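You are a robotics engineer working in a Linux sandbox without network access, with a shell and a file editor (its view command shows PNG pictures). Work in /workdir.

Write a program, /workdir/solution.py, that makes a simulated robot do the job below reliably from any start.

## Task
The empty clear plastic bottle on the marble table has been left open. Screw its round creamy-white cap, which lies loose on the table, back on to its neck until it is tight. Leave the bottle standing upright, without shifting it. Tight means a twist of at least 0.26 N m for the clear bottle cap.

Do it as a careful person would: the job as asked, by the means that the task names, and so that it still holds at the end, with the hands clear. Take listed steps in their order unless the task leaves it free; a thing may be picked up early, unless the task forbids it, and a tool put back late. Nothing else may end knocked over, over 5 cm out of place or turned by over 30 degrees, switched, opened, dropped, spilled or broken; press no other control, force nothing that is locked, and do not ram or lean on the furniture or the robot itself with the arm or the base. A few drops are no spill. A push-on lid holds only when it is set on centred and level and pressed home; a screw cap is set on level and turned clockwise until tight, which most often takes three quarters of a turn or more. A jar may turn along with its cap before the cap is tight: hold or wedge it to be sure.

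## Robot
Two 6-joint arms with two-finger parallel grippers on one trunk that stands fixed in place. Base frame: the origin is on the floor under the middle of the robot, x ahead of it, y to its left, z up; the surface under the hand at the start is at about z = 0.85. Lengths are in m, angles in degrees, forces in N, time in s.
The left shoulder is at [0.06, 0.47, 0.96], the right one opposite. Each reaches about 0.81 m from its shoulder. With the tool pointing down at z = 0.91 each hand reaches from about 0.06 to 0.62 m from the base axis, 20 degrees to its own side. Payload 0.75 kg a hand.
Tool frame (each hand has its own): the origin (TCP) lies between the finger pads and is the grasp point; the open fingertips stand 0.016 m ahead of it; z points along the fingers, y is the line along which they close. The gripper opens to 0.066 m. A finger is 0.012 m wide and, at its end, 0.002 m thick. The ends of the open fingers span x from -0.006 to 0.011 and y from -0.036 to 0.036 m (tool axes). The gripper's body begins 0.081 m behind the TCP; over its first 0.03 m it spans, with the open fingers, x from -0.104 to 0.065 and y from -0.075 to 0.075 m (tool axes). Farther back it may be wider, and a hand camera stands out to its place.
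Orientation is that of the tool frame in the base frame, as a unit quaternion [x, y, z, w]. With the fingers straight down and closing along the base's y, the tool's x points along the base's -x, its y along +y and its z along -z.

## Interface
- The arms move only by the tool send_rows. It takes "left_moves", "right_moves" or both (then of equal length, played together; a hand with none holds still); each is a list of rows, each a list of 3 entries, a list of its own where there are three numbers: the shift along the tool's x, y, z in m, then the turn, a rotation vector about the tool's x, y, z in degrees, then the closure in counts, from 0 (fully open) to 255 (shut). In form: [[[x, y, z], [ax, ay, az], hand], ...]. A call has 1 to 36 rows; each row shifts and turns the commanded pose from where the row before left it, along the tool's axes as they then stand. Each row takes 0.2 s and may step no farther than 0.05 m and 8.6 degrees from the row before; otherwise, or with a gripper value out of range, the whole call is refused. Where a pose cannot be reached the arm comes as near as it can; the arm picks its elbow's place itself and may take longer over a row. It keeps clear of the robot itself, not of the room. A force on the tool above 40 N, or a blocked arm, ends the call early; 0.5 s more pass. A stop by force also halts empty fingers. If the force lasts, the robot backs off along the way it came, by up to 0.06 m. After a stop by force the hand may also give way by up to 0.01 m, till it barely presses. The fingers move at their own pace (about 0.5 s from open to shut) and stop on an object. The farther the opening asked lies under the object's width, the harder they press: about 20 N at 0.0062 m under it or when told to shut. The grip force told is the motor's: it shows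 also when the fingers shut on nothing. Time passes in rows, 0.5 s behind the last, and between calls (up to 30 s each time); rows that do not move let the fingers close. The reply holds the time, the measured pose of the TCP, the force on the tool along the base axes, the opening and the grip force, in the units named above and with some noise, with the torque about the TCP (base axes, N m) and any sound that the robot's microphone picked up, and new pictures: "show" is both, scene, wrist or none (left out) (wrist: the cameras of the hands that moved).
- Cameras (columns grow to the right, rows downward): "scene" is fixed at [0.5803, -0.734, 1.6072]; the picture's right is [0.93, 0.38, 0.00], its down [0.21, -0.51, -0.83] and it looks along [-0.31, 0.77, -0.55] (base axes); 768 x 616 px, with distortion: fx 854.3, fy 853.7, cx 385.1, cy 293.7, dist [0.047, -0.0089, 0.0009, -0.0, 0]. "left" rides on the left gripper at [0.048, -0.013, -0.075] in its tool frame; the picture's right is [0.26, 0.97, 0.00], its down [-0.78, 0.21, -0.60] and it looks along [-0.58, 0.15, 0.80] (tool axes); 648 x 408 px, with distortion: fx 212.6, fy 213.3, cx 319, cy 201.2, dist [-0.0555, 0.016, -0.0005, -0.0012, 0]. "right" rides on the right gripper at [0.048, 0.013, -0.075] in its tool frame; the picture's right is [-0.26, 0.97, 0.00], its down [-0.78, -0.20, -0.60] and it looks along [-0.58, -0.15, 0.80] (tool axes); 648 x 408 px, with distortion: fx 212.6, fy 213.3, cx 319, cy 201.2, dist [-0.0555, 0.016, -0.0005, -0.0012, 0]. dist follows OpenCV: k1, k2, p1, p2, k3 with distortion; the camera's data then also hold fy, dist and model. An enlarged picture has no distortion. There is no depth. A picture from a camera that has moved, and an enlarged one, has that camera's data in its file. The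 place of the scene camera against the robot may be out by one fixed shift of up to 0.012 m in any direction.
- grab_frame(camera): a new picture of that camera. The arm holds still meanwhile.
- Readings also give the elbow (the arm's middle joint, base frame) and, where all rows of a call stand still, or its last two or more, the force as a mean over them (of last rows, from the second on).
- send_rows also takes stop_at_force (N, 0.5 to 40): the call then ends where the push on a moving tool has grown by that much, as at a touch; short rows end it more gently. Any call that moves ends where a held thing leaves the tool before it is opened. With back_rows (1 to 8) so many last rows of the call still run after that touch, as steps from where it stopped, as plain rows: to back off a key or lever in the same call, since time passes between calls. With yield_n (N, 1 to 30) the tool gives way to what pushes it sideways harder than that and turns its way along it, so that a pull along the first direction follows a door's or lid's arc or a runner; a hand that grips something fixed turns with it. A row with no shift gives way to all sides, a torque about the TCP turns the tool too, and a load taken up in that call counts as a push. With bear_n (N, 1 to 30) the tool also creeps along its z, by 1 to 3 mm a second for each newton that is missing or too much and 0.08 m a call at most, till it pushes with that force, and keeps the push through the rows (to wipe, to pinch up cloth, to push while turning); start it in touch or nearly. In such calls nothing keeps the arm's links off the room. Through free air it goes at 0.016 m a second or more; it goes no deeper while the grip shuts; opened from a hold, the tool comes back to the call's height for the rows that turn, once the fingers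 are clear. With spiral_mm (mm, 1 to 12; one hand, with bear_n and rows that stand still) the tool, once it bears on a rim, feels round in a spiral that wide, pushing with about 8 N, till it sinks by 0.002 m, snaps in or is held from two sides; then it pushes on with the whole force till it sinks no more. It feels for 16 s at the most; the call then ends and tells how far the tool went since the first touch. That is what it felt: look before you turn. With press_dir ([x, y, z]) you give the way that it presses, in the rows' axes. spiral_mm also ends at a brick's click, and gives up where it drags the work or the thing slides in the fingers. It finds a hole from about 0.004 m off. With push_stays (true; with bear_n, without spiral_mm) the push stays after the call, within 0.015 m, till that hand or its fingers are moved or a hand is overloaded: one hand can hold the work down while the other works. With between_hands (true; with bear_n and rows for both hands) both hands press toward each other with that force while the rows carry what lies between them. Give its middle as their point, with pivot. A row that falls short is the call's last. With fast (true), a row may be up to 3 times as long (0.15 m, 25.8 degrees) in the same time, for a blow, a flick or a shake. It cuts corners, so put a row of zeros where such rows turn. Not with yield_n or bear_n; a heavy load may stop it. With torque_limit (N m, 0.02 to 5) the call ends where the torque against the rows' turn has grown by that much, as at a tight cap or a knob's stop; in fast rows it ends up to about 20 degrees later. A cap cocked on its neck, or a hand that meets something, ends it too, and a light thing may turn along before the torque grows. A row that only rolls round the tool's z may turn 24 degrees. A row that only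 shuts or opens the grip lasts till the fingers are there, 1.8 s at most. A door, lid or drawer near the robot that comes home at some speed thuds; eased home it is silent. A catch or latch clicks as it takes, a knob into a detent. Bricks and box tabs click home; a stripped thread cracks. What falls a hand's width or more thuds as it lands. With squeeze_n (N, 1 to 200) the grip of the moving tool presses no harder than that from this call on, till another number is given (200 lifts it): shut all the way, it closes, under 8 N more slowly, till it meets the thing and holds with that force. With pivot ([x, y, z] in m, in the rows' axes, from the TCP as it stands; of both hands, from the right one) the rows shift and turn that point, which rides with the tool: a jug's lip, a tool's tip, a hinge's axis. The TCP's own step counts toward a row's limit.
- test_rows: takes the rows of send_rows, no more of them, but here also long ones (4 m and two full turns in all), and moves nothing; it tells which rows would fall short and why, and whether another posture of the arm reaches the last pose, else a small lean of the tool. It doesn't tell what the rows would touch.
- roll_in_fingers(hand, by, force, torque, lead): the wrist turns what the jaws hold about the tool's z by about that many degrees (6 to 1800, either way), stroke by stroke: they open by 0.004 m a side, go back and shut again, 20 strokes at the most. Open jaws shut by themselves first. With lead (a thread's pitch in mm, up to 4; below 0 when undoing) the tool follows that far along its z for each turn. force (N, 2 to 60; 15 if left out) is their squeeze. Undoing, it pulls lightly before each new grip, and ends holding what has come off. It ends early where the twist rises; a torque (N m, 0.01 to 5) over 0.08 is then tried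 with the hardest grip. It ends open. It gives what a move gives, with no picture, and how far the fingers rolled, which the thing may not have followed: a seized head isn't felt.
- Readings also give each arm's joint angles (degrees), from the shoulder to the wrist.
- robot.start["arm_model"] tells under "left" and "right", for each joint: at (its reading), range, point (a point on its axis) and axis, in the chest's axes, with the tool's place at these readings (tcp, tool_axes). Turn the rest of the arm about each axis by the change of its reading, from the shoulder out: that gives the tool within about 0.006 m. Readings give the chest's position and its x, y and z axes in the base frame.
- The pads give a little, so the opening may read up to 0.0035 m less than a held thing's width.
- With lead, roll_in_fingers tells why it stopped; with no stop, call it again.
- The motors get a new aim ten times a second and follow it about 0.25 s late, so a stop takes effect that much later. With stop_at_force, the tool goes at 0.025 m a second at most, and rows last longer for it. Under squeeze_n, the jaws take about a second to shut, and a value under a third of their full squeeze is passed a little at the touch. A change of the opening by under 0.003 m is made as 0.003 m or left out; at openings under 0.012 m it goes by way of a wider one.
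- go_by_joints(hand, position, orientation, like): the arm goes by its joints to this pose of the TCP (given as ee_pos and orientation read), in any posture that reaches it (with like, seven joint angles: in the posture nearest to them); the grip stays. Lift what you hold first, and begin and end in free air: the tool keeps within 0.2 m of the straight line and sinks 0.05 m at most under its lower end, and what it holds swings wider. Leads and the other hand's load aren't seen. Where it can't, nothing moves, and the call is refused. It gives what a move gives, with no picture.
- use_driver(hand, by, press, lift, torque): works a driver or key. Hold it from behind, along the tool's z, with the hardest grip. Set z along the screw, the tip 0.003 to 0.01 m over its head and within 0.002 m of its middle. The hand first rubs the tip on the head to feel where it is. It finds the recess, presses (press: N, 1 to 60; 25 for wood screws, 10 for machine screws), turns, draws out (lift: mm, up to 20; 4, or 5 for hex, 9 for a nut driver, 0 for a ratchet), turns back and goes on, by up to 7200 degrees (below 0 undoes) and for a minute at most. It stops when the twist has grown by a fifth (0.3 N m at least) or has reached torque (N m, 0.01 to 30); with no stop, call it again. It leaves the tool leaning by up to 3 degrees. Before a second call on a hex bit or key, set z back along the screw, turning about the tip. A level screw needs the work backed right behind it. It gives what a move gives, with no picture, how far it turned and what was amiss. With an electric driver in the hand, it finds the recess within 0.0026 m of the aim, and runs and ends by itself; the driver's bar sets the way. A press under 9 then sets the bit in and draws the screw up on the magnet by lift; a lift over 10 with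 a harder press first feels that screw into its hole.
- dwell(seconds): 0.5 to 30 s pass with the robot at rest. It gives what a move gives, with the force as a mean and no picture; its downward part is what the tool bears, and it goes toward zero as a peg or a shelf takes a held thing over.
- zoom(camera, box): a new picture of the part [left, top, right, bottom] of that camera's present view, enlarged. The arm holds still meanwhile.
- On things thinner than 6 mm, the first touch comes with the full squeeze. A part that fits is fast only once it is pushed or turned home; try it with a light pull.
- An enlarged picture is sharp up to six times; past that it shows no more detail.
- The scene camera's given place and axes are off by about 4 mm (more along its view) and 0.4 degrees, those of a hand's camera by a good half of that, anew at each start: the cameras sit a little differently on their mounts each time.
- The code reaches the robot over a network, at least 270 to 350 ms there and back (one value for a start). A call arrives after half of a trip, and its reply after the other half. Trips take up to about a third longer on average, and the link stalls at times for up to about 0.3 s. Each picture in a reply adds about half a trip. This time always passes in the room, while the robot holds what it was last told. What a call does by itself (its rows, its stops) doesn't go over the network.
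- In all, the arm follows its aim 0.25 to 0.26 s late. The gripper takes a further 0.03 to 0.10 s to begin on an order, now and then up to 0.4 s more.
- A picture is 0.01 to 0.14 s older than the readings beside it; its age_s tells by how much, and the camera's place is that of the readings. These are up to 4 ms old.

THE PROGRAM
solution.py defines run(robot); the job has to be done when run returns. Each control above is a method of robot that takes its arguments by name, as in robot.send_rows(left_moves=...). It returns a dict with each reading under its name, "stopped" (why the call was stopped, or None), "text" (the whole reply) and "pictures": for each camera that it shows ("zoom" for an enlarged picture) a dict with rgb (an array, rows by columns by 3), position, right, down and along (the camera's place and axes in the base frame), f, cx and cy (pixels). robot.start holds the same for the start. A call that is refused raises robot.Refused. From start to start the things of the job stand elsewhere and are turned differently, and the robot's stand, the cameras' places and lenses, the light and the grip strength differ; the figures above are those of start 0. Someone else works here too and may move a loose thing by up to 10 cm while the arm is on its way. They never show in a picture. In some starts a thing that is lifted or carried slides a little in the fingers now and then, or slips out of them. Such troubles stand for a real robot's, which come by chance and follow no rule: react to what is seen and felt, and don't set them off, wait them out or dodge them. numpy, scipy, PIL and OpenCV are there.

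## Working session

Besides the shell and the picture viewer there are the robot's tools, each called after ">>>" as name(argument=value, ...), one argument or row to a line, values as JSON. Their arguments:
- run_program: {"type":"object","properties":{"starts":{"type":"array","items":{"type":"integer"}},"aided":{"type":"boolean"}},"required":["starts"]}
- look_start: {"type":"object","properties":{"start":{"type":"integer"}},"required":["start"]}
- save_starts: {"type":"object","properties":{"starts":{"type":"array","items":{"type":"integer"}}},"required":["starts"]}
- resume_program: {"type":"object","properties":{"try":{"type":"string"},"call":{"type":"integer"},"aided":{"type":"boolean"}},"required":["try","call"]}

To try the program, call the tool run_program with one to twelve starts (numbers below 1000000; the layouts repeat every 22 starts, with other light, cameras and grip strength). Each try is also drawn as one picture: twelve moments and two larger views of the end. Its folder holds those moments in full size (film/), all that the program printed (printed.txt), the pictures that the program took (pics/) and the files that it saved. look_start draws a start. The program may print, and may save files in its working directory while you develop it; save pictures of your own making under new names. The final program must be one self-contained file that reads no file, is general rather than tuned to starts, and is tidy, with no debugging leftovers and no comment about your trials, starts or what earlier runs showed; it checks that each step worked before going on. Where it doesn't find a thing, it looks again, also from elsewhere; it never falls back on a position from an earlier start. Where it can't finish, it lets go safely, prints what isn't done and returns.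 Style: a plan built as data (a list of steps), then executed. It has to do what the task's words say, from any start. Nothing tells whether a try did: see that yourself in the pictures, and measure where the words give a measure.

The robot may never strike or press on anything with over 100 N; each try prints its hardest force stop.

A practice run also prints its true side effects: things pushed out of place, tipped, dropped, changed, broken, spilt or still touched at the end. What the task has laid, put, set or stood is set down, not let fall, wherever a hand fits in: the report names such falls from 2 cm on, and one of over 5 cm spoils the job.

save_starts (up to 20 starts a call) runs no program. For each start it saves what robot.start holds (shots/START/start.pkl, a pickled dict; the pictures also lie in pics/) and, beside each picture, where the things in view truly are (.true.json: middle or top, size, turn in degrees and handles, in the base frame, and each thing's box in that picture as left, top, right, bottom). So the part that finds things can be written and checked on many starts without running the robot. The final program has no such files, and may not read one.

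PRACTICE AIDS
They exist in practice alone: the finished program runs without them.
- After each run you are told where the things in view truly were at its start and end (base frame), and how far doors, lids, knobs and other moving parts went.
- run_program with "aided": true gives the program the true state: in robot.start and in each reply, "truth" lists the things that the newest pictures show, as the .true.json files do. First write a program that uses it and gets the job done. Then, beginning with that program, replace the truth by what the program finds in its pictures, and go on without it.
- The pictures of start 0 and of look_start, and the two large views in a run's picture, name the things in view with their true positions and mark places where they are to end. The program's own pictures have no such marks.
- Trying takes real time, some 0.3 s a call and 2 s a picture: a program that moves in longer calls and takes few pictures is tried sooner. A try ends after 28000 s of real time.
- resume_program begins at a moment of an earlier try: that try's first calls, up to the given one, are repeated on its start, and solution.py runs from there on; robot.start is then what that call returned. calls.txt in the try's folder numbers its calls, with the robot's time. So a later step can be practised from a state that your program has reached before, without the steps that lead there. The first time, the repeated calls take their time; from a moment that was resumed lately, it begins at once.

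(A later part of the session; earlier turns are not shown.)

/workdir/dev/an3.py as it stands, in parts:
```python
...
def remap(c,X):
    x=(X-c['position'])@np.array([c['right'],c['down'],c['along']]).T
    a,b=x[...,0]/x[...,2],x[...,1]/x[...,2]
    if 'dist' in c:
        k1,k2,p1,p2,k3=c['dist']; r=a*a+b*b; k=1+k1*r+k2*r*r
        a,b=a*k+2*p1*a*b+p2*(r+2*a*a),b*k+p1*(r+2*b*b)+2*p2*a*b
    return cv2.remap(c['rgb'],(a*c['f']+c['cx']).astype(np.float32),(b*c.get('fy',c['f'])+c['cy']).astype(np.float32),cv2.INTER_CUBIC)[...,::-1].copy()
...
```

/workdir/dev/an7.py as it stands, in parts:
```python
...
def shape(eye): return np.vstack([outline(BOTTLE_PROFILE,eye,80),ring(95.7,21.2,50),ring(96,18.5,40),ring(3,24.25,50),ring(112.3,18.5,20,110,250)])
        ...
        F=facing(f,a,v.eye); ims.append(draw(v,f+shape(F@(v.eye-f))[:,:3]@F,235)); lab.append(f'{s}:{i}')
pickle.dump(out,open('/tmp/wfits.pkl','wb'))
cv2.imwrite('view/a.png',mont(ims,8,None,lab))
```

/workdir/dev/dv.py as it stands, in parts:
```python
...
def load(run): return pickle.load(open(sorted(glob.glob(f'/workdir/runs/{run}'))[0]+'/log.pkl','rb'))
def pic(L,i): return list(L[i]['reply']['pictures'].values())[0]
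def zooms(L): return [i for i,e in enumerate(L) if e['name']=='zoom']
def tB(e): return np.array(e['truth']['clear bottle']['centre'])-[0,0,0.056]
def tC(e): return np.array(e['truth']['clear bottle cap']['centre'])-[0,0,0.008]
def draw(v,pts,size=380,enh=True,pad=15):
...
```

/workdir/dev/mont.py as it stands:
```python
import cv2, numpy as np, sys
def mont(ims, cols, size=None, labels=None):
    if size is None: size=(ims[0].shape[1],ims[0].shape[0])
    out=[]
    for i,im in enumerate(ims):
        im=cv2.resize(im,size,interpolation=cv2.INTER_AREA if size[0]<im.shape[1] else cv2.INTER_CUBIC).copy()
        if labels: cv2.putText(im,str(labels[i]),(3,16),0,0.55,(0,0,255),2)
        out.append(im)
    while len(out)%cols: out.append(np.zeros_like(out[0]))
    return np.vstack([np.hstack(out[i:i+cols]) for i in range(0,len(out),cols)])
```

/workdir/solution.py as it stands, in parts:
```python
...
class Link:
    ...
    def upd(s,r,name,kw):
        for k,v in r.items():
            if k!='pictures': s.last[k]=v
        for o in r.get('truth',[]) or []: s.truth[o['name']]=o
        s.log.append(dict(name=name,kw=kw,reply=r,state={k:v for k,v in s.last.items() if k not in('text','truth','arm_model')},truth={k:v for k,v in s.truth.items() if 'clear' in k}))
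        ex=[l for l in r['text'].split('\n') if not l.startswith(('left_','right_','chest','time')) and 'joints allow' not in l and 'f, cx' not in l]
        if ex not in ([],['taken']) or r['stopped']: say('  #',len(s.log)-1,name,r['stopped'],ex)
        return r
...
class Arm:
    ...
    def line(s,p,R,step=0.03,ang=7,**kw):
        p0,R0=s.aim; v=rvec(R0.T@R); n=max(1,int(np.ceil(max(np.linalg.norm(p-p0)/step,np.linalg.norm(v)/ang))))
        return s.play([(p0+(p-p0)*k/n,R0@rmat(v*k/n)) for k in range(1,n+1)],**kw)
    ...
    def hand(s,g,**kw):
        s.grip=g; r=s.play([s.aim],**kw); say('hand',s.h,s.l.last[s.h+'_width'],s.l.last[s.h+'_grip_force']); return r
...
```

```bash
mkdir -p /workdir/src; cd /workdir/src; cat > p1.py <<'E'
"""Screw the loose cap on to the clear bottle.

One hand holds the bottle by its shoulder; the other fetches the cap, sets it on the neck and
turns it tight.  Both things are found by fitting their edges in the pictures.  The bottle, seen
from above, also shows how each hand truly stands, which the motors' readings do not.
Lengths are in m and angles in degrees, unless a name or a comment says otherwise.
"""
from dataclasses import dataclass
from typing import Callable

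import cv2
import numpy as np
from scipy.spatial import cKDTree
from scipy.spatial.transform import Rotation

UP = np.array([0.0, 0.0, 1.0])
TABLE = 0.85

# Heights over the bottle's foot, and the cap's size.
COLLAR, MOUTH, CAP_SEAT, HOLD_HEIGHT = 0.096, 0.112, 0.103, 0.085
CAP_HEIGHT, CAP_WIDTH = 0.016, 0.0425


class Failed(Exception):
    """A step did not work out. `resume` names the step to go on from, if not the usual one."""

    def __init__(self, reason, resume=None):
        super().__init__(reason)
        self.resume = resume


# ---------------------------------------------------------------- geometry

def unit(v):
    return v / np.linalg.norm(v, axis=-1, keepdims=True)


def length(v):
    return float(np.linalg.norm(v))


def turn(vector):
    """Rotation matrix of a rotation vector."""
    return Rotation.from_rotvec(vector, degrees=True).as_matrix()


def turn_vector(matrix):
    return Rotation.from_matrix(matrix).as_rotvec(degrees=True)


def upright(axis):
    """The smallest rotation that makes an axis vertical."""
    return Rotation.align_vectors([UP], [axis])[0].as_matrix()


def tilt_of(axis):
    return float(np.degrees(np.arccos(np.clip(axis[2], -1, 1))))


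def bearing(v):
    return float(np.degrees(np.arctan2(v[1], v[0])))


def wrap(angle):
    return (angle + 180) % 360 - 180


def hand_axes(heading, lean=0.0, roll=0.0):
    """Fingers down, then tipped forward along the heading by lean, then rolled clockwise."""
    return turn(heading * UP) @ turn([0, 180 - lean, 0]) @ turn(roll * UP)


def box_points(low, high):
    """Points that fill a box given in mm."""
    sides = [np.linspace(a, b, int(np.ceil((b - a) / 14)) + 1) for a, b in zip(low, high)]
    return np.stack(np.meshgrid(*sides), -1).reshape(-1, 3) / 1000


def gap(points, others):
    return float(cKDTree(others).query(points)[0].min())


E
cat > p2.py <<'E'
# ---------------------------------------------------------------- shapes
# A shape is a table of edge points: position, tangent, and a sign that tells which side of the
# edge is the brighter one (0: either).  A round thing's own x axis points at the camera.

def ring(height, radius, count, first=0, last=360, sign=0):
    """Edge points on a level circle, given in mm."""
    angle = np.radians(first + (np.arange(count) + 0.5) / count * (last - first))
    c, s, one = np.cos(angle), np.sin(angle), np.ones(count)
    return np.c_[radius * c / 1000, radius * s / 1000, height * one / 1000, -s, c, 0 * one, sign * one]


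def outline(corners, eye, count, sign=0, cut=None):
    """Edge points on the outline of a convex body, without the edges between `cut` corners."""
    rays = corners - eye
    along = unit(rays.mean(0))
    across = unit(np.cross(along, np.eye(3)[np.argmin(np.abs(along))]))
    flat = np.c_[rays @ across, rays @ np.cross(along, across)] / (rays @ along)[:, None]
    a = cv2.convexHull((flat * 1000).astype(np.float32), returnPoints=False)[:, 0]
    b = np.roll(a, -1)
    if cut is not None:
        keep = ~(cut[a] & cut[b])
        a, b = a[keep], b[keep]
    arc = np.r_[0, np.cumsum(np.linalg.norm(flat[b] - flat[a], axis=1))]
    at = (np.arange(count) + 0.5) / count * arc[-1]
    k = np.searchsorted(arc, at) - 1
    step = corners[b[k]] - corners[a[k]]
    share = (at - arc[k]) / (arc[k + 1] - arc[k])
    return np.c_[corners[a[k]] + step * share[:, None], unit(step), np.full(count, sign)]


BOTTLE_PROFILE = [(0, 33), (1.5, 36.3), (5, 37), (58, 37), (62.5, 36), (66, 34), (89, 19)]
BOTTLE_BODY = np.vstack([ring(h, r, 120)[:, :3] for h, r in BOTTLE_PROFILE])
BOTTLE_SKIN = np.vstack([ring(h, np.interp(h, [60, 88], [37, 22]), 24)[:, :3] for h in range(0, 113, 8)])
HAND_BODY = np.vstack([box_points(*box) for box in [
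    ((-10, -45, -15), (15, 45, 16)),      # fingertips
    ((-22, -60, -75), (30, 60, -35)),     # fingers
    ((-38, -75, -125), (38, 75, -78)),    # rail and motor
    ((-35, -35, -230), (35, 35, -125)),   # wrist
    ((30, -32, -105), (68, 32, -62)),     # camera
    ((-112, -30, -135), (-38, 30, -81)),  # mount on the other side
]])


def bottle_edges(eye):
    """Outline, collar, the ring in the base, and the far rim of the mouth."""
    return np.vstack([outline(BOTTLE_BODY, eye, 64), ring(95.7, 21.2, 40), ring(96, 18.5, 28),
                      ring(3, 24.25, 40), ring(112.3, 18.5, 12, 110, 250)])


def cap_edges(eye):
    """The bright top and, as far as the side shows, its ribs and lower rim."""
    parts = [ring(15.6, 21.2, 48, sign=-1)]
    count = int(16 * min(1.0, 2 * (eye[0] - 0.022) / max(eye[2], 1e-3)))
    if count > 4:
        ribs = ring(7, 21.8, count, -50, 50)
        ribs[:, 3:6] = UP
        parts += [ribs, ring(0, 21.8, count, -65, 65)]
    return np.vstack(parts)


def finger_edges(eye, opening):
    """Outline of the two dark wedges that are a hand's fingertips, in the tool frame."""
    parts = []
    for side in (1, -1):
        corners = np.array([[x, side * (opening * 500 + 0.1 * d + t), 16 - d] for d in (0, 35)
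                            for x in (-1 - 0.27 * d, 9 + 0.22 * d) for t in (0, 1.3 + 0.36 * d)]) / 1000
        parts.append(outline(corners, eye, 60, sign=1, cut=corners[:, 2] < 0))
    return np.vstack(parts)


@dataclass(frozen=True)
class Thing:
    name: str
    edges: Callable
    key: float     # height of its clearest edges
    middle: float  # height of its middle
    size: float    # radius of a ball that holds it
    sure: float    # edge score from which a fit counts


BOTTLE = Thing('bottle', bottle_edges, key=0.09, middle=0.058, size=0.055, sure=0.36)
CAP = Thing('cap', cap_edges, key=0.016, middle=0.008, size=0.026, sure=0.56)


# ---------------------------------------------------------------- fitting shapes to pictures

class Picture:
    """A picture with its camera, and the directions of its edges."""

    def __init__(self, data, eye, axes, contrast=0.001):
        self.data, self.eye, self.axes, self.contrast = data, eye, axes, contrast
        self.grey = np.log(data['rgb'].astype(np.float32).mean(2) + 25)
        self.fields = {}

    def pixel(self, points):
        d = self.data
        p = ((np.asarray(points) - self.eye) @ self.axes.T).astype(np.float32)
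        depth = np.maximum(p[..., 2], 1e-3)
        a, b = p[..., 0] / depth, p[..., 1] / depth
        if 'dist' in d:
            k1, k2, p1, p2, _ = (float(k) for k in d['dist'])
            r = np.minimum(a * a + b * b, 4)
            k = 1 + r * (k1 + k2 * r)
            a, b = a * k + 2 * p1 * a * b + p2 * (r + 2 * a * a), b * k + p1 * (r + 2 * b * b) + 2 * p2 * a * b
        return np.stack([a * d['f'] + d['cx'], b * d.get('fy', d['f']) + d['cy']], -1).astype(np.float32)

    def shows(self, points):
        pixels = self.pixel(points)
        return ((pixels > 0) & (pixels < self.grey.shape[::-1])).all(-1)

    def scale(self, point):
        """Pixels per metre at a point."""
        return self.data['f'] / max((point - self.eye) @ self.axes[2], 0.02)

    def field(self, spread):
        """Edge directions without and with their sign; a faint edge counts nearly like a strong one."""
        spread = round(spread * 2) / 2
        if not self.fields:
            smooth = cv2.GaussianBlur(self.grey, (0, 0), 1.0)
            gx, gy = cv2.Sobel(smooth, cv2.CV_32F, 1, 0), cv2.Sobel(smooth, cv2.CV_32F, 0, 1)
            size = np.hypot(gx, gy) + 1e-9
            weight = 1 / (size + 2 * np.median(size) + self.contrast)
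            layers = [(gx * gx - gy * gy) / size, 2 * gx * gy / size, gx, gy]
            self.fields[0] = (np.dstack(layers) * weight[..., None]).astype(np.float32)
        if spread not in self.fields:
            self.fields[spread] = cv2.GaussianBlur(self.fields[0], (0, 0), spread)
        return self.fields[spread]

    def support(self, edges, origins, frames, spread):
        """For each of some like poses of a shape: how well the picture's edges follow it, up to 1."""
        pixels = self.pixel(origins[:, None] + edges[:, :3] @ frames)
        seen = cv2.remap(self.field(spread), pixels, None, cv2.INTER_LINEAR)
        mid = len(origins) // 2
        ahead = (edges[:, :3] + 3e-4 * edges[:, 3:6]) @ (frames if frames.ndim == 2 else frames[mid])
        tx, ty = unit(self.pixel(origins[mid] + ahead) - pixels[mid] + 1e-6).T
        sign = edges[:, 6]
        wanted = np.c_[(sign == 0) * (ty * ty - tx * tx), (sign == 0) * -2 * tx * ty, sign * ty, -sign * tx]
        return seen.reshape(len(origins), -1) @ wanted.ravel().astype(np.float32) / len(edges)


@dataclass
class Fit:
    foot: np.ndarray
    axis: np.ndarray = None
    score: float = 0.0

    def at(self, height):
        return self.foot + height * self.axis


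def best_of(fits):
    return max(fits, key=lambda fit: fit.score)


def facing(foot, axis, eye):
    """Axes, as rows, of a round thing whose x points at the camera."""
    x = eye - foot
    x = unit(x - (x * axis).sum(-1, keepdims=True) * axis)
    return np.stack([x, np.cross(axis, x), np.broadcast_to(axis, x.shape)], -2)


def climb(score, start, spread, seed=0, count=240, rounds=9):
    """Maximise a score by the cross-entropy method."""
    random = np.random.default_rng(seed)
    mean, root = np.array(start, float), np.diag(spread)
    for _ in range(rounds):
        tries = mean + random.standard_normal((count, len(mean))) @ root.T
        tries[count // 2] = mean
        best = tries[np.argsort(-score(tries))[:count // 8]]
        mean = best.mean(0)
        root = np.linalg.cholesky(0.7 * np.cov(best.T) + 0.3 * root @ root.T + 1e-16 * np.eye(len(mean)))
    return mean, float(score(mean[None])[0])


def refine(picture, thing, fit, doubt, blur, seed=0):
    """Improve a pose. `doubt` is how far it may be off across the view, along it, and in tilt."""
    frame = facing(fit.foot, fit.axis, picture.eye)
    edges = thing.edges(frame @ (picture.eye - fit.foot))
    centre = fit.at(thing.key)
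    ray = unit(centre - picture.eye)
    shifts = np.array([frame[1], np.cross(ray, frame[1]), ray])

    def pose(x):
        axis = unit(fit.axis + x[..., 3:] @ frame[:2])
        return centre + x[..., :3] @ shifts - thing.key * axis, axis

    def score(x):
        feet, axes = pose(x)
        return picture.support(edges, feet, facing(feet, axes, picture.eye), blur)

    across, along, tilt = doubt
    best, value = climb(score, np.zeros(5), [across, across, along, np.radians(tilt), np.radians(tilt)], seed)
    return Fit(*pose(best), value)


def fit_near(picture, thing, guess, doubt, tries=4):
    """The best pose near a guess, coarse to fine."""
    blur = max(1.0, 0.0007 * picture.scale(guess.foot))
    fine = (0.0007, min(doubt[1], 0.002), min(doubt[2], 1.0))
    coarse = [refine(picture, thing, guess, doubt, blur, seed) for seed in range(tries)]
    return best_of(refine(picture, thing, fit, fine, 0.5) for fit in coarse)


def likely_places(picture, thing, centre, reach, most):
    """The places on the table round a centre that look most like the thing."""
    tile = 0.09
    cells = np.arange(-tile / 2, tile / 2, 0.003)
    patch = np.stack(np.meshgrid(cells, cells, [0]), -1).reshape(-1, 3)
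    count = int(np.ceil(reach / tile - 0.5))
    feet, values = [], []
    for i in range(-count, count + 1):
        for j in range(-count, count + 1):
            middle = centre + [tile * i, tile * j, 0]
            if picture.shows(middle + patch[::29]).any():
                frame = facing(middle, UP, picture.eye)
                edges = thing.edges(frame @ (picture.eye - middle))
                feet.extend(middle + patch)
                values.extend(picture.support(edges, middle + patch, frame, 0.0015 * picture.scale(middle)))
    feet, values, places = np.array(feet), np.array(values), []
    while len(places) < most and len(values):
        places.append(Fit(feet[np.argmax(values)], UP))
        far = np.linalg.norm(feet - places[-1].foot, axis=1) > 0.015
        feet, values = feet[far], values[far]
    return places


def fit_fingers(pictures, position, axes, opening, doubt):
    """The pose of a hand whose fingertips the pictures show, and the fit's score."""
    shapes = [finger_edges(axes.T @ (picture.eye - position), opening) for picture in pictures]

    def scorer(blur):
        def score(x):
            frames = np.swapaxes(turn(x[:, 3:]) @ axes, 1, 2)
            values = [p.support(s, position + x[:, :3], frames, blur) for p, s in zip(pictures, shapes)]
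            return np.mean(values, 0) - 2e-4 * (x[:, 3:] ** 2).sum(1)
        return score

    fits = []
    for seed in range(4):
        x, _ = climb(scorer(10), np.zeros(6), [doubt] * 3 + [1] * 3, seed, count=500)
        x, _ = climb(scorer(3), x, [0.001] * 3 + [1.5] * 3, seed)
        fits.append(climb(scorer(1), x, [0.0004] * 3 + [0.7] * 3, seed))
    x, score = max(fits, key=lambda fit: fit[1])
    return position + x[:3], turn(x[3:]) @ axes, score


E
cat > p3.py <<'E'
# ---------------------------------------------------------------- the robot

class Link:
    """The robot, with its newest readings."""

    def __init__(self, robot):
        self.robot, self.readings = robot, dict(robot.start)

    def call(self, control, **arguments):
        reply = getattr(self.robot, control)(**arguments)
        self.readings.update(reply)
        return reply


class Camera:
    """The fixed camera."""
    doubt = (0.003, 0.002, 0.2)

    def __init__(self, link, name):
        self.link, self.name = link, name

    def place(self, eye, axes):
        return eye, axes

    def take(self, control, **arguments):
        data, = self.link.call(control, camera=self.name, **arguments)['pictures'].values()
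        axes = Rotation.from_matrix(np.array([data['right'], data['down'], data['along']])).as_matrix()
        return Picture(data, *self.place(np.array(data['position'], float), axes))

    def frame(self):
        return self.take('grab_frame')

    def close_up(self, frame, point, radius):
        """An enlarged picture of the ball round a point; `frame` is this camera's whole view."""
        size = np.array(frame.grey.shape[::-1])
        rim = frame.pixel(point + radius * np.vstack([frame.axes[:2], -frame.axes[:2]]))
        half = size * np.clip((np.ptp(rim, axis=0) / size).max(), 1 / 6, 0.98) / 2
        middle = np.clip((rim.min(0) + rim.max(0)) / 2, half, size - half)
        return self.take('zoom', box=[int(v) for v in (*(middle - half), *(middle + half))])


class HandCamera(Camera):
    """A hand's camera; `shift` is where it truly sits against its given place, in the tool frame."""
    doubt = (0.004, 0.006, 2.5)

    def __init__(self, arm):
        super().__init__(arm.link, arm.side)
        self.arm, self.shift = arm, np.zeros(3)

    def place(self, eye, axes):
        tcp, tool = self.arm.pose()
        return tcp + self.arm.level @ (eye - tcp) + tool @ self.shift, axes @ self.arm.level.T


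class Arm:
    """One arm. Orientations are true ones: `level` turns what the motors read into them."""
    JOINTS = [0, 1, 3, 4, 5, 6]
    SLACK = np.array([0.05, 0.8, 0.4, 0.1, 0.15, 0.1])  # half the play that friction leaves a joint
    NIMBLE = [0, 3, 4, 5]                                # the joints with little of it
    WRIST, REACH = 0.2, 0.59                             # TCP to wrist, and wrist to shoulder at most

    def __init__(self, link, side):
        self.link, self.side = link, side
        model, chest = link.readings['arm_model'][side], np.array(link.readings['chest position'])
        self.home_joints = np.array(model['at'])[self.JOINTS]
        self.joint_axes = unit(np.array(model['axis'])[self.JOINTS])
        self.joint_points = np.array(model['point'])[self.JOINTS] + chest
        self.limits = np.array(model['range'])[self.JOINTS]
        self.home = np.array(model['tcp']) + chest, Rotation.from_matrix(np.array(model['tool_axes']).T).as_matrix()
        self.shoulder = self.joint_points[1]
        self.level = np.eye(3)
        self.camera = HandCamera(self)
        self.closure = 0
        self.aim = self.joints()                          # the joint angles last commanded
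        self.sag = np.array([0, -0.4, 0, 0, -0.1, 0])     # aim less angle, in the middle of the play

    def read(self, name):
        return np.array(self.link.readings[f'{self.side}_{name}'])

    def pose(self):
        return self.read('ee_pos'), self.level @ Rotation.from_quat(self.read('orientation')).as_matrix()

    def heading(self, point):
        return bearing(point - self.shoulder)

    # Kinematics

    def forward(self, joints):
        """Position, orientation and Jacobian (per radian) of the tool."""
        rotation, shift, axes, points = np.eye(3), np.zeros(3), [], []
        for axis, point, step in zip(self.joint_axes, self.joint_points,
                                     turn(self.joint_axes * (joints - self.home_joints)[:, None])):
            axes.append(rotation @ axis)
            points.append(rotation @ point + shift)
            shift = shift + rotation @ (point - step @ point)
            rotation = rotation @ step
        position = rotation @ self.home[0] + shift
        jacobian = np.vstack([np.cross(axes, position - np.array(points)).T, np.transpose(axes)])
        return position, self.level @ rotation @ self.home[1], jacobian

    def inverse(self, position, axes, joints):
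        """The joint angles near the given ones for a pose, or None."""
        weight = np.array([1, 1, 1, 0.2, 0.2, 0.2])
        for _ in range(60):
            at, facing_now, jacobian = self.forward(joints)
            error = weight * np.r_[position - at, np.radians(self.level.T @ turn_vector(axes @ facing_now.T))]
            if length(error) < 2e-5:
                return joints
            jacobian = weight[:, None] * jacobian
            step = np.degrees(np.linalg.solve(jacobian.T @ jacobian + 1e-5 * np.eye(6), jacobian.T @ error))
            joints = joints + step / max(1, np.abs(step).max() / 15)
        return None

    def joints(self):
        read = self.read('joint angles')[self.JOINTS]
        exact = self.inverse(*self.pose(), read)
        return read if exact is None else exact

    def reaches(self, position, axes):
        return length(position - self.WRIST * (self.level.T @ axes)[:, 2] - self.shoulder) < self.REACH

    def posture(self, position, axes):
        """Joint angles for a pose, with the elbow up and the forearm unrolled."""
        swivel = self.home_joints[0] + self.joint_axes[0, 2] * (self.heading(position) - self.heading(self.home[0]))
        for pitch in (80, -45):
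            joints = self.inverse(position, axes, np.array([swivel, 15, 85, 0, pitch, 0.0]))
            if joints is not None:
                joints = wrap(joints)
                if abs(joints[3]) < 80 and (joints > self.limits[:, 0]).all() and (joints < self.limits[:, 1]).all():
                    return joints
        raise Failed(f'the {self.side} hand cannot reach {np.round(position, 2)}')

    def leaning(self, position, roll=0.0):
        """The steepest orientation in which the hand reaches a position."""
        for lean in range(0, 80, 2):
            axes = hand_axes(self.heading(position), lean, roll)
            if self.reaches(position, axes):
                break
        return position, axes

    def body(self, position, axes):
        """Points that fill the hand and the forearm at a pose."""
        wrist = position - self.WRIST * axes[:, 2]
        forearm = wrist + np.outer(np.linspace(0, 0.5, 10), self.shoulder - wrist)
        rods = [forearm + offset for offset in 0.035 * np.vstack([np.eye(3), -np.eye(3)])]
        return np.vstack([position + HAND_BODY @ axes.T, *rods])

    # Motion

    def send(self, aims, **options):
        """Run the joints through a list of aims. Gives the last reply."""
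        poses = [self.forward(aim)[:2] for aim in [self.aim, *aims]]
        rows = [[(old.T @ (to - at)).tolist(), turn_vector(old.T @ new).tolist(), self.closure]
                for (at, old), (to, new) in zip(poses, poses[1:])]
        before = self.joints()
        for first in range(0, len(rows), 36):
            reply = self.link.call('send_rows', **{f'{self.side}_moves': rows[first:first + 36]}, **options)
            if reply['stopped'] or 'out of reach' in reply['text']:
                self.aim = self.joints()
                return reply
        self.aim = np.array(aims[-1])
        now = self.joints()
        if 'bear_n' in options:
            self.aim = now + self.sag
        else:
            lag, moved = self.aim - now, now - before
            self.sag = np.where(np.abs(moved) > 0.2, lag - np.sign(moved) * self.SLACK, self.sag)
            self.sag = np.clip(self.sag, lag - 1.5 * self.SLACK, lag + 1.5 * self.SLACK)
        return reply

    def drive(self, aims, step):
        """Move through free air along aims, in rows no longer than step."""
        path = [self.aim]
        for aim in aims:
            start, count = path[-1], 1
            while True:
                piece = np.linspace(start, aim, count + 1)
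                poses = [self.forward(joints) for joints in piece]
                if all(length(a[0] - b[0]) < step and length(turn_vector(a[1].T @ b[1])) < 8.4
                       for a, b in zip(poses, poses[1:])):
                    break
                count += 1 + count // 4
            path.extend(piece[1:])
        reply = self.send(path[1:] + path[-1:])
        if reply['stopped']:
            raise Failed(f'the {self.side} hand was stopped on its way')

    def aim_for(self, joints):
        return joints + self.sag + self.SLACK * np.clip((joints - self.joints()) / 0.1, -1, 1)

    def swing(self, position, axes, step=0.04):
        """Go to a pose by the joints."""
        self.drive([self.aim_for(self.posture(position, axes))], step)

    def slide(self, position, axes, step=0.025):
        """Go to a pose in a straight line."""
        start, old = self.pose()
        first = joints = self.joints()
        rotation = turn_vector(old.T @ axes)
        count = int(max(length(position - start) / 0.02, length(rotation) / 8)) + 1
        path = []
        for share in np.arange(1, count + 1) / count:
            joints = self.inverse(start + share * (position - start), old @ turn(share * rotation), joints)
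            if joints is None:
                raise Failed(f'the {self.side} hand cannot reach {np.round(position, 2)}')
            path.append(joints)
        self.drive([b + self.sag + self.SLACK * np.clip((b - a) / 0.1, -1, 1)
                    for a, b in zip([first, *path], path)], step)

    def settle(self, position, axes, across=0.0008, along=0.002, angle=0.7):
        """Work off what friction has left of a move, with the nimble joints alone where they will do."""
        for _ in range(8):
            at, now = self.pose()
            weight = np.zeros((6, 6))
            weight[:3, :3] = now.T / np.array([across, across, along])[:, None]
            weight[3:, 3:] = np.eye(3) / np.radians(angle)
            error = weight @ np.r_[position - at, np.radians(self.level.T @ turn_vector(axes @ now.T))]
            DBG('settle', self.side, (now.T @ (position - at) * 1000).round(1), turn_vector(now.T @ axes).round(1), self.sag.round(1))  #DBG
            if length(error[:3]) < 1 and length(error[3:]) < 1.2:
                return
            joints = self.joints()
            jacobian = weight @ self.forward(joints)[2]
            step = np.zeros(6)
            step[self.NIMBLE] = np.linalg.lstsq(jacobian[:, self.NIMBLE], error, rcond=None)[0]
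            if length(jacobian @ step - error) > 0.9:
                step = np.linalg.solve(jacobian.T @ jacobian + 10 * np.eye(6), jacobian.T @ error)
            step, lag = np.degrees(step), self.aim - joints
            lead = np.where(step > 0, np.maximum(lag, self.sag + self.SLACK), np.minimum(lag, self.sag - self.SLACK))
            self.drive([joints + np.where(np.abs(step) > 0.03, step + lead, self.sag)], 0.02)

    def go(self, position, axes, step=0.025, **tolerances):
        self.slide(position, axes, step)
        self.settle(position, axes, **tolerances)

    def grip(self, opening, squeeze=200):
        """Open or shut the fingers where the hand is. Gives the opening they came to."""
        self.closure = int(round(255 * (1 - opening / 0.066)))
        self.send([self.joints() + self.sag], squeeze_n=squeeze)
        return float(self.read('width'))


E
cat > p4.py <<'E'
# ---------------------------------------------------------------- the job

OPEN, SHUT = 0.066, 0.0
GRASP = np.array([0.0, 0.0, 0.012])  # where the cap's middle goes, in the tool frame
SEARCH_CENTRES = [(0.36, 0.0), (0.56, 0.0), (0.3, 0.24), (0.3, -0.24), (0.52, 0.24), (0.52, -0.24)]


class Job:
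    def __init__(self, robot):
        self.link = Link(robot)
        self.arms = [Arm(self.link, side) for side in ('left', 'right')]
        self.scene = Camera(self.link, 'scene')
        self.worker, self.holder = self.arms
        self.bottle = self.cap = None  # where their feet are
        self.holding = False           # whether the holder has the bottle

    # Looking

    def confirm(self, camera, frame, thing, guess, doubt=None):
        """Fit a thing in an enlarged picture of where it is thought to be. Gives the fit or None."""
        doubt = doubt or camera.doubt
        picture = camera.close_up(frame, guess.at(thing.middle), thing.size + 2 * doubt[0])
        fit = fit_near(picture, thing, guess, doubt)
        DBG.fit(picture, thing, fit, camera.name)  #DBG
        return fit if fit.score > thing.sure else None

    def search(self, camera, thing, centre, reach=0.13):
        """Look for a thing on the table round a centre. Gives the fit or None."""
        frame = camera.frame()
        if not frame.shows(centre + np.vstack([np.zeros(3), np.eye(3), -np.eye(3)]) * reach / 2).any():
            return None
        picture = camera.close_up(frame, centre + thing.middle * UP, reach + thing.size)
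        fits = [refine(picture, thing, place, camera.doubt, 1.0)
                for place in likely_places(picture, thing, centre, reach, 10)]
        DBG('search', thing.name, camera.name, centre, sorted([round(f.score, 2) for f in fits])[::-1])  #DBG
        for fit in sorted(fits, key=lambda fit: -fit.score)[:2]:
            if fit.score > 0.6 * thing.sure and (found := self.confirm(camera, frame, thing, fit)):
                return found
        return None

    def find(self, thing, last_seen):
        """Where a thing stands: by the fixed camera, or else by a hand's camera from above."""
        centres = [np.array([x, y, TABLE]) for x, y in SEARCH_CENTRES]
        if last_seen is not None:
            centres = [np.r_[last_seen[:2], TABLE], *sorted(centres, key=lambda c: length(c - last_seen))]
        for centre in centres:
            if fit := self.search(self.scene, thing, centre):
                ray = unit(fit.foot - self.scene.frame().eye)
                return fit.foot + ray * (TABLE - fit.foot[2]) / ray[2]
        for centre in centres:
            arm = self.worker if self.holding else min(self.arms, key=lambda a: length(a.shoulder - centre))
            arm.swing(*arm.leaning(centre + 0.27 * UP + 0.13 * unit(arm.shoulder - centre) * [1, 1, 0]))
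            fit = self.search(arm.camera, thing, centre)
            self.park(arm)
            if fit:
                return np.r_[fit.foot[:2], TABLE]
        raise Failed(f'the {thing.name} is nowhere to be seen')

    def view_bottle(self, position, roll, doubt, also=None):
        """Look at the bottle from above; this also levels the working hand. Gives picture and fit."""
        arm = self.worker
        arm.swing(*arm.leaning(position, roll))
        frame = arm.camera.frame()
        guess = Fit(self.bottle, UP)
        middle, radius = guess.at(BOTTLE.middle), BOTTLE.size + 2 * doubt[0]
        if also is not None:
            middle, radius = (middle + also) / 2, 0.08
        picture = arm.camera.close_up(frame, middle, radius)
        fit = fit_near(picture, BOTTLE, guess, doubt, tries=8)
        DBG.fit(picture, BOTTLE, fit, 'view')  #DBG
        if fit.score < BOTTLE.sure * (0.75 if self.holding else 1):
            raise Failed('the bottle is not where it was', resume='find the bottle')
        tcp, correction = arm.pose()[0], upright(fit.axis)
        arm.level = correction @ arm.level
        self.bottle = tcp + correction @ (fit.foot - tcp)
        return Picture(picture.data, tcp + correction @ (picture.eye - tcp), picture.axes @ correction.T, 1.5)

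    def view_holder(self, doubt):
        """How far the holder truly stands from where it reads, against the bottle; this also levels it."""
        position, axes = self.holder.pose()
        back = -unit(axes[:, 2] * [1, 1, 0])
        middle_roll = wrap(self.worker.heading(self.bottle) + 180 - bearing(back))
        rolls = np.clip([middle_roll - 50, middle_roll + 50], -165, 165)
        rolls = sorted(rolls, key=lambda roll: length(self.worker.posture(*self.worker.leaning(
            self.bottle + 0.17 * UP, roll)) - self.worker.joints()))
        pictures, feet = [], []
        for roll in rolls:
            pictures.append(self.view_bottle(self.bottle + 0.17 * UP + 0.02 * back, roll, (0.003, 0.003, 1.0), position))
            feet.append(self.bottle)
        self.bottle = np.mean(feet, 0)
        for picture, foot in zip(pictures, feet):
            picture.eye = picture.eye + self.bottle - foot
        seen, seen_axes, score = fit_fingers(pictures, position + self.offset, axes, self.holder.read('width'), doubt)
        DBG.fingers(pictures, seen, seen_axes, self.holder.read('width'), score, position, axes)  #DBG
        if score < 0.2:
            raise Failed('the holding hand is not to be seen beside the bottle')
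        self.holder.level = seen_axes @ axes.T @ self.holder.level
        self.offset = seen - position

    # Moving about

    def park(self, arm):
        """Take a hand that is in free air up and out to its own side."""
        position, axes = arm.pose()
        if position[2] < TABLE + 0.21:
            target = np.r_[position[:2], TABLE + 0.22]
            arm.swing(*((target, axes) if arm.reaches(target, axes) else arm.leaning(target)))
        arm.swing(*arm.leaning(np.array([0.24, 0.6 * arm.shoulder[1], TABLE + 0.27])))

    def hold_pose(self, standoff, height=HOLD_HEIGHT):
        """The holder's pose, as it will read it, so far short of the bottle's axis."""
        axes = hand_axes(self.holder.heading(self.bottle), 88)
        return self.bottle + height * UP - standoff * unit(axes[:, 2] * [1, 1, 0]) - self.offset, axes

    # The steps

    def clear_view(self):
        for arm in self.arms:
            self.park(arm)

    def find_bottle(self):
        self.bottle = self.find(BOTTLE, self.bottle)
        self.worker, self.holder = sorted(self.arms, key=lambda arm: length(arm.shoulder - self.bottle))
        self.offset = np.zeros(3)

    def find_cap(self):
        self.cap = self.find(CAP, self.cap)

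    def survey_bottle(self):
        self.view_bottle(self.bottle + 0.21 * UP, 0, (0.01, 0.006, 3.0))
        self.view_bottle(self.bottle + 0.17 * UP, 0, (0.003, 0.003, 1.0))

    def hold_bottle(self):
        holder = self.holder
        position, axes = self.hold_pose(0.17, 0.16)
        holder.swing(position, axes)
        holder.slide(*self.hold_pose(0.075, HOLD_HEIGHT + 0.02))
        self.view_holder(0.01)
        holder.go(*self.hold_pose(0.04), across=0.002, along=0.004, angle=1.5)
        self.view_holder(0.002)
        holder.go(*self.hold_pose(0.0), step=0.01, across=0.0015, along=0.003, angle=1.2)
        DBG.truth('before grip')  #DBG
        width = holder.grip(SHUT, squeeze=5)
        DBG.truth(f'light grip {width}')  #DBG
        self.holding = True
        width = holder.grip(SHUT)
        DBG.truth(f'firm grip {width}')  #DBG
        holder.send([holder.aim] * 8, bear_n=4, press_dir=[1, 0, 0], push_stays=True)
        DBG.truth(f'pressed {holder.pose()[0]} {holder.read("contact_force")}')  #DBG

    def stroke_range(self):
        return (-165, -5) if self.worker.side == 'left' else (5, 165)

    def measure_neck(self):
        """Find the neck against the hand's roll axis: views from two sides cancel the camera's own error."""
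        arm, rows, places, tilts = self.worker, [], [], []
        for roll in self.stroke_range():
            self.view_bottle(self.bottle + 0.15 * UP, roll, (0.002, 0.002, 1.0))
            rows.append(np.c_[np.eye(3), -arm.pose()[1][:, :2]])
            places.append(self.bottle)
            tilts.append(arm.level)
        solution = np.linalg.lstsq(np.vstack(rows), np.concatenate(places), rcond=None)[0]
        self.bottle = solution[:3]
        arm.camera.shift[:2] += solution[3:]
        DBG('neck', places, solution, turn_vector(tilts[0]), turn_vector(tilts[1]))  #DBG
        arm.level = Rotation.from_matrix(np.array(tilts)).mean().as_matrix()

    def grasp_pose(self, arm, foot, swivel=0.0):
        """The steepest pose that has a cap at this place between the fingers."""
        for lean in range(0, 60):
            axes = hand_axes(arm.heading(foot) - swivel, lean)
            position = foot + CAP_HEIGHT / 2 * UP - axes @ GRASP
            if arm.reaches(position, axes):
                break
        return position, axes

    def pick_cap(self):
        arm = self.worker
        arm.swing(*arm.leaning(self.bottle + 0.22 * UP))
        for distance, doubt in ((0.15, (0.008, 0.006, 1.5)), (0.05, (0.003, 0.004, 1.5))):
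            position, axes = self.grasp_pose(arm, self.cap)
            (arm.swing if distance > 0.1 else arm.slide)(position - distance * axes[:, 2], axes)
            fit = self.confirm(arm.camera, arm.camera.frame(), CAP, Fit(self.cap, UP), doubt)
            if not fit:
                raise Failed('the cap is not where it was', resume='find the cap')
            self.cap = fit.at(CAP_HEIGHT) - CAP_HEIGHT * UP
        position, axes = self.grasp_pose(arm, self.cap)
        arm.go(position - 0.018 * axes[:, 2], axes, across=0.0015, along=0.003, angle=1.5)
        arm.go(position, axes, step=0.008, across=0.0015, along=0.002, angle=1.5)
        DBG.truth('before pick')  #DBG
        width = arm.grip(SHUT)
        DBG.truth(f'picked {width}')  #DBG
        if abs(width - CAP_WIDTH) > 0.003:
            raise Failed('the fingers did not get the cap')
        position, axes = arm.pose()
        self.carried = Fit(axes.T @ (self.cap - position), axes.T @ UP)
        self.carry_lean = tilt_of(-axes[:, 2])
        arm.slide(position - 0.03 * axes[:, 2], axes)

    def view_carried(self):
        arm = self.worker
        position, axes = arm.pose()
        guess = Fit(position + axes @ self.carried.foot, axes @ self.carried.axis)
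        fit = self.confirm(arm.camera, arm.camera.frame(), CAP, guess, (0.002, 0.002, 3.0))
        if fit:
            self.carried = Fit(axes.T @ (fit.foot - position), axes.T @ fit.axis)
            DBG('carried', self.carried.foot, np.degrees(self.carried.axis[:2]), self.carry_lean)  #DBG

    def carry_pose(self, foot, lean):
        axes = hand_axes(self.worker.heading(foot), lean)
        return foot + CAP_HEIGHT / 2 * UP - axes @ self.carried.at(CAP_HEIGHT / 2), axes

    def set_cap_on(self):
        arm = self.worker
        self.view_carried()
        position, axes = arm.pose()
        arm.swing(*arm.leaning(np.r_[position[:2], self.bottle[2] + 0.16]))
        lean = max(self.carry_lean, tilt_of(-arm.leaning(self.bottle + 0.145 * UP)[1][:, 2]))
        arm.swing(*self.carry_pose(self.bottle + (MOUTH + 0.025) * UP, lean))
        self.view_carried()
        arm.go(*self.carry_pose(self.bottle + (MOUTH + 0.005) * UP, lean), step=0.01)
        DBG.truth('hover')  #DBG
        down = arm.pose()[1].T @ -UP
        arm.send([arm.aim] * 12, bear_n=3, press_dir=down.tolist())
        position, axes = arm.pose()
        height = (position + axes @ self.carried.at(CAP_HEIGHT / 2) - self.bottle)[2] - CAP_HEIGHT / 2
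        DBG.truth(f'down {height}')  #DBG
        if height > CAP_SEAT + 0.005:
            arm.send([arm.aim] * 10, bear_n=5, spiral_mm=5, press_dir=down.tolist())
            position, axes = arm.pose()
            height = (position + axes @ self.carried.at(CAP_HEIGHT / 2) - self.bottle)[2] - CAP_HEIGHT / 2
            DBG.truth(f'spiral {height}')  #DBG
        arm.grip(0.058)
        DBG.truth('released')  #DBG
        position, axes = arm.pose()
        arm.slide(position + 0.025 * UP, axes)
        DBG.truth('lifted')  #DBG


E
cat > hook.py <<'E'
import pickle as _pk, time as _time
np.set_printoptions(precision=4, suppress=True, linewidth=220)
class _Dbg:
    def __init__(s): s.f=open('log.txt','w'); s.log=[]; s.T={}; s.link=None; s.fits=[]; s.base=0
    def __call__(s,*a): print(f'[{s.base+len(s.log)-1}]',*a,file=s.f,flush=True)
    def rec(s,name,kw,r):
        for o in r.get('truth',[]) or []:
            if 'clear' in o['name']: s.T[o['name']]=o
        keep={k:v for k,v in r.items() if k not in('truth',)}
        s.log.append(dict(name=name,kw=kw,reply=keep,truth=dict(s.T),state={k:v for k,v in s.link.readings.items() if k not in('text','truth','arm_model','pictures')}))
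        ex=[l for l in r['text'].split('\n') if not l.startswith(('left_','right_','chest','time')) and 'joints allow' not in l and 'f, cx' not in l and l!='taken' and 'stopped in' not in l]
        if ex or r['stopped']: s('  #',name,r['stopped'],ex)
    def tr(s):
        return ' '.join(f"{k[-3:]}{o['centre']} y{o['yaw']} t{o['tilt']}" for k,o in sorted(s.T.items()))
    def truth(s,msg): s('T',msg,s.tr())
    def fit(s,p,thing,fit,tag):
        o=s.T.get('clear bottle' if thing.name=='bottle' else 'clear bottle cap'); e=''
        if o: e=((fit.at(0.056 if thing.name=='bottle' else 0.008)-o['centre'])*1000).round(1)
        s('fit',thing.name,tag,round(fit.score,2),fit.foot,np.degrees(fit.axis[:2]).round(1),e)
        F=facing(fit.foot,fit.axis,p.eye); s.fits.append((len(s.log)-1,f'{thing.name} {fit.score:.2f}',p.pixel(fit.foot+thing.edges(F@(p.eye-fit.foot))[:,:3]@F),dict(eye=p.eye,axes=p.axes,foot=fit.foot,axis=fit.axis)))
    def fingers(s,ps,a,A,w,sc,p,R):
        s('fingers',round(sc,2),(R.T@(a-p)*1000).round(1),turn_vector(R.T@A).round(1))
        for q in ps:
            i=[k for k,e in enumerate(s.log) if any(d is q.data for d in (e['reply'].get('pictures') or {}).values())][0]
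            s.fits.append((i,f'fingers {sc:.2f}',q.pixel(a+finger_edges(A.T@(q.eye-a),w)[:,:3]@A.T),dict(eye=q.eye,axes=q.axes,p=a,R=A,w=w)))
    def save(s):
        for e in s.log:
            for d in (e['reply'].get('pictures') or {}).values():
                if 'rgb' in d: d['jpg']=cv2.imencode('.jpg',d.pop('rgb'),[cv2.IMWRITE_JPEG_QUALITY,97])[1]
        _pk.dump(s.log,open('log.pkl','wb')); _pk.dump(s.fits,open('fits.pkl','wb'))
    def keep(s,job,name):
        d=dict(job={k:v for k,v in job.__dict__.items() if k not in('link','arms','scene','worker','holder')},worker=job.worker.side,T=s.T,call=s.base+len(s.log)-1,readings={k:v for k,v in job.link.readings.items() if k!='pictures'},
               arms=[({k:v for k,v in a.__dict__.items() if k not in('link','camera')},a.camera.shift) for a in job.arms])
        d['job']={k:(('Fit',v.foot,v.axis) if isinstance(v,Fit) else v) for k,v in d['job'].items()}
        _pk.dump(d,open(name+'.pkl','wb')); s('KEEP',name)
    def restore(s,robot,path):
        d=_pk.load(open(path,'rb')); job=Job(robot); s.base=d['call']; s.T={**d['T'],**s.T}; job.link.readings={**d['readings'],**job.link.readings}
        job.__dict__.update({k:(Fit(*v[1:]) if isinstance(v,tuple) and v and v[0]=='Fit' else v) for k,v in d['job'].items()})
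        for a,(x,sh) in zip(job.arms,d['arms']): a.__dict__.update(x); a.camera.shift=sh
        job.worker,job.holder=job.arms if d['worker']=='left' else job.arms[::-1]
        return job
DBG=_Dbg()
_init,_call=Link.__init__,Link.call
def _i(s,robot): _init(s,robot); DBG.link=s; DBG.rec('start',{},{**robot.start,'pictures':{}})
def _c(s,control,**kw): r=_call(s,control,**kw); DBG.rec(control,kw,r); return r
Link.__init__,Link.call=_i,_c
E
cat > x1.py <<'E'
def run(robot):
    job=Job(robot)
    try:
        for name in 'clear_view find_bottle find_cap survey_bottle hold_bottle measure_neck pick_cap set_cap_on'.split():
            DBG('==',name,job.link.readings['time_s']); getattr(job,name)(); DBG.keep(job,name)
    except Failed as e: DBG('FAILED',e); print('FAILED',e)
    finally: DBG.save()
E
cd ..; cat > dev/fits.py <<'E'
from dv import *
d=sorted(glob.glob(f'runs/{sys.argv[1]}'))[-1]; L=pickle.load(open(d+'/log.pkl','rb')); F=pickle.load(open(d+'/fits.pkl','rb'))
sel=F[slice(*[int(a) if a else None for a in sys.argv[2].split(':')])] if len(sys.argv)>2 else F
S=int(sys.argv[3]) if len(sys.argv)>3 else 300; ims=[];lab=[]
for i,name,u,_ in sel:
    im=cv2.imdecode(pic(L,i)['jpg'],1)[...,::-1]; H,W=im.shape[:2]
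    lo=np.clip(u.min(0)-25,0,[W-20,H-20]).astype(int); hi=np.clip(u.max(0)+25,lo+20,[W,H]).astype(int); im=im[lo[1]:hi[1],lo[0]:hi[0]]; k=S/max(im.shape[:2])
    im=cv2.resize(np.ascontiguousarray(im),None,fx=k,fy=k,interpolation=cv2.INTER_CUBIC)
    for p in np.clip((u-lo+.5)*k-.5,-999,9999): cv2.circle(im,(int(p[0]*16),int(p[1]*16)),12,(0,0,255),-1,cv2.LINE_AA,4)
    c=np.zeros((S+1,S+1,3),np.uint8); c[:im.shape[0],:im.shape[1]]=im; ims.append(c); lab.append(f'{i} {name}')
cv2.imwrite('view/a.png',mont(ims,min(len(ims),1800//S),None,lab))
E
cat src/p1.py src/p2.py src/p3.py src/p4.py src/hook.py src/x1.py > solution.py; python -c "import ast;ast.parse(open('solution.py').read())"
```

```text
(no output)
```

>>> run_program(
  starts=[0],
  aided=true,
)

```text
start 0: the program ran to its end; ended at 54 s after 57 calls; force stops 0; side effects: none; picture: runs/013_start0/film.png
truly, at the start (base frame, m): clear bottle middle [0.27, 0.092, 0.906], turned -170.0 degrees; clear bottle cap middle [0.47, 0.06, 0.858], turned -90.0 degrees; scale tare button middle [0.544, 0.115, 0.869], slid to -0.0 (shut 0.0, open 0.002); steel plate middle [0.583, -0.153, 0.864], turned -90.0 degrees; steel plate middle [0.583, -0.152, 0.86], turned -90.0 degrees; clean paper cup middle [0.55, 0.35, 0.892], turned -80.0 degrees; clean paper cup middle [0.54, 0.445, 0.892], turned -125.0 degrees; mint-stained paper cup middle [0.544, -0.316, 0.892], turned -90.0 degrees; scale middle [0.63, 0.17, 0.859], turned -90.0 degrees
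truly, at the end (base frame, m): clear bottle middle [0.27, 0.092, 0.906], turned -170.0 degrees; short stirring stick middle [0.55, -0.319, 0.896], turned -3.0 degrees; mint-stained paper cup middle [0.544, -0.316, 0.892], turned -90.0 degrees; clean paper cup middle [0.55, 0.35, 0.892], turned -80.0 degrees; clear bottle cap middle [0.47, 0.06, 0.858], turned -90.0 degrees; clean paper cup middle [0.54, 0.445, 0.892], turned -125.0 degrees; scale tare button middle [0.544, 0.115, 0.869], slid to -0.0 (shut 0.0, open 0.002); steel plate middle [0.583, -0.153, 0.864], turned -90.0 degrees
truly, parts that move: scale tare button slides from 0 (shut) to 2 (open) mm: -0 at the start, -0 to -0 on the way, -0 at the end
FAILED the cap is nowhere to be seen
```

```bash
cd /workdir; dev/lg 013 | cut -c1-220
```

```text
runs/013_start0
[0] == clear_view 0.0
[2] KEEP clear_view
[2] == find_bottle 4.7
[4] search bottle scene [0.36 0. 0.85] [0.49, 0.49, 0.48, 0.23, 0.19, 0.16, 0.15, 0.14, 0.14, 0.12]
[5] fit bottle scene 0.55 [0.2756 0.0869 0.8561] [ 1. -1.] [ 6.5 -6.1 6.1]
[6] KEEP find_bottle
[6] == find_cap 4.7
[8] search cap scene [0.36 0. 0.85] [0.43, 0.36, 0.35, 0.34, 0.25, 0.23, 0.22, 0.22, 0.21, 0.2]
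[9] fit cap scene 0.45 [0.4758 0.0324 0.8444] [-1. 1.2] [ 5.7 -27.4 -5.6]
[10] fit cap scene 0.37 [0.4776 0.029 0.862 ] [0.2 0.6] [ 7.6 -30.9 12. ]
[12] search cap scene [0.56 0. 0.85] [0.43, 0.38, 0.37, 0.35, 0.34, 0.27, 0.26, 0.25, 0.24, 0.22]
[13] fit cap scene 0.46 [0.476 0.0287 0.8487] [-0.2 0.6] [ 5.9 -31.2 -1.3]
[14] fit cap scene 0.35 [0.5475 0.0859 0.8332] [-0.1 0.2] [ 77.5 25.9 -16.8]
[16] search cap scene [0.3 0.24 0.85] [0.27, 0.25, 0.24, 0.23, 0.22, 0.21, 0.21, 0.21, 0.21, 0.2]
[18] search cap scene [ 0.3 -0.24 0.85] [0.22, 0.22, 0.21, 0.21, 0.21, 0.2, 0.2, 0.2, 0.19, 0.19]
[20] search cap scene [0.52 0.24 0.85] [0.34, 0.34, 0.34, 0.32, 0.32, 0.32, 0.31, 0.28, 0.27, 0.26]
[21] fit cap scene 0.29 [0.5548 0.2972 0.8539] [1.4 1. ] [ 85. 237.3 3.9]
[22] fit cap scene 0.29 [0.5575 0.2915 0.859 ] [ 0.2 -0.2] [ 87.6 231.4 9. ]
[26] search cap left [0.36 0. 0.85] [0.35, 0.34, 0.33, 0.32, 0.28, 0.26, 0.25, 0.23, 0.21, 0.21]
[27] fit cap left 0.39 [0.4771 0.008 0.8172] [-8.1 -7.7] [ 6. -53.1 -33. ]
[28] fit cap left 0.3 [0.496 0.0987 0.8432] [9.8 4.1] [27.4 39.3 -6.9]
[32] search cap left [0.56 0. 0.85] [0.43, 0.41, 0.36, 0.33, 0.33, 0.32, 0.3, 0.3, 0.22, 0.21]
[33] fit cap left 0.44 [0.5442 0.1078 0.8609] [-10.9 1.1] [72.7 47.9 10.7]
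[34] fit cap left 0.31 [0.5528 0.1037 0.8499] [ 0.6 -3.9] [82.8 43.2 -0.1]
[38] search cap left [0.3 0.24 0.85] [0.38, 0.36, 0.28, 0.25, 0.25, 0.24, 0.24, 0.24, 0.23, 0.23]
[39] fit cap left 0.34 [0.3864 0.3605 0.877 ] [11.7 12.8] [-81.9 302.3 26.6]
[40] fit cap left 0.32 [0.4105 0.364 0.8518] [2.2 3.5] [-59.2 304.5 1.8]
[44] search cap right [ 0.3 -0.24 0.85] [0.29, 0.27, 0.27, 0.25, 0.24, 0.23, 0.23, 0.21, 0.19, 0.19]
[48] search cap left [0.52 0.24 0.85] [0.42, 0.38, 0.38, 0.37, 0.34, 0.34, 0.31, 0.29, 0.28, 0.24]
[49] fit cap left 0.39 [0.6073 0.3284 0.8283] [-17.7 -1. ] [134.8 268.3 -22.1]
[50] fit cap left 0.34 [0.6023 0.3267 0.8337] [ 6.6 19. ] [133.3 269.4 -16.8]
[54] search cap right [ 0.52 -0.24 0.85] [0.37, 0.36, 0.35, 0.3, 0.3, 0.29, 0.28, 0.27, 0.27, 0.24]
[55] fit cap right 0.35 [ 0.5435 -0.3352 0.8756] [17.4 9.2] [ 75.9 -393.9 25.1]
[56] fit cap right 0.31 [ 0.577 -0.3106 0.8374] [ -4.5 -15.6] [ 106.4 -372.8 -12.9]
[57] FAILED the cap is nowhere to be seen
```

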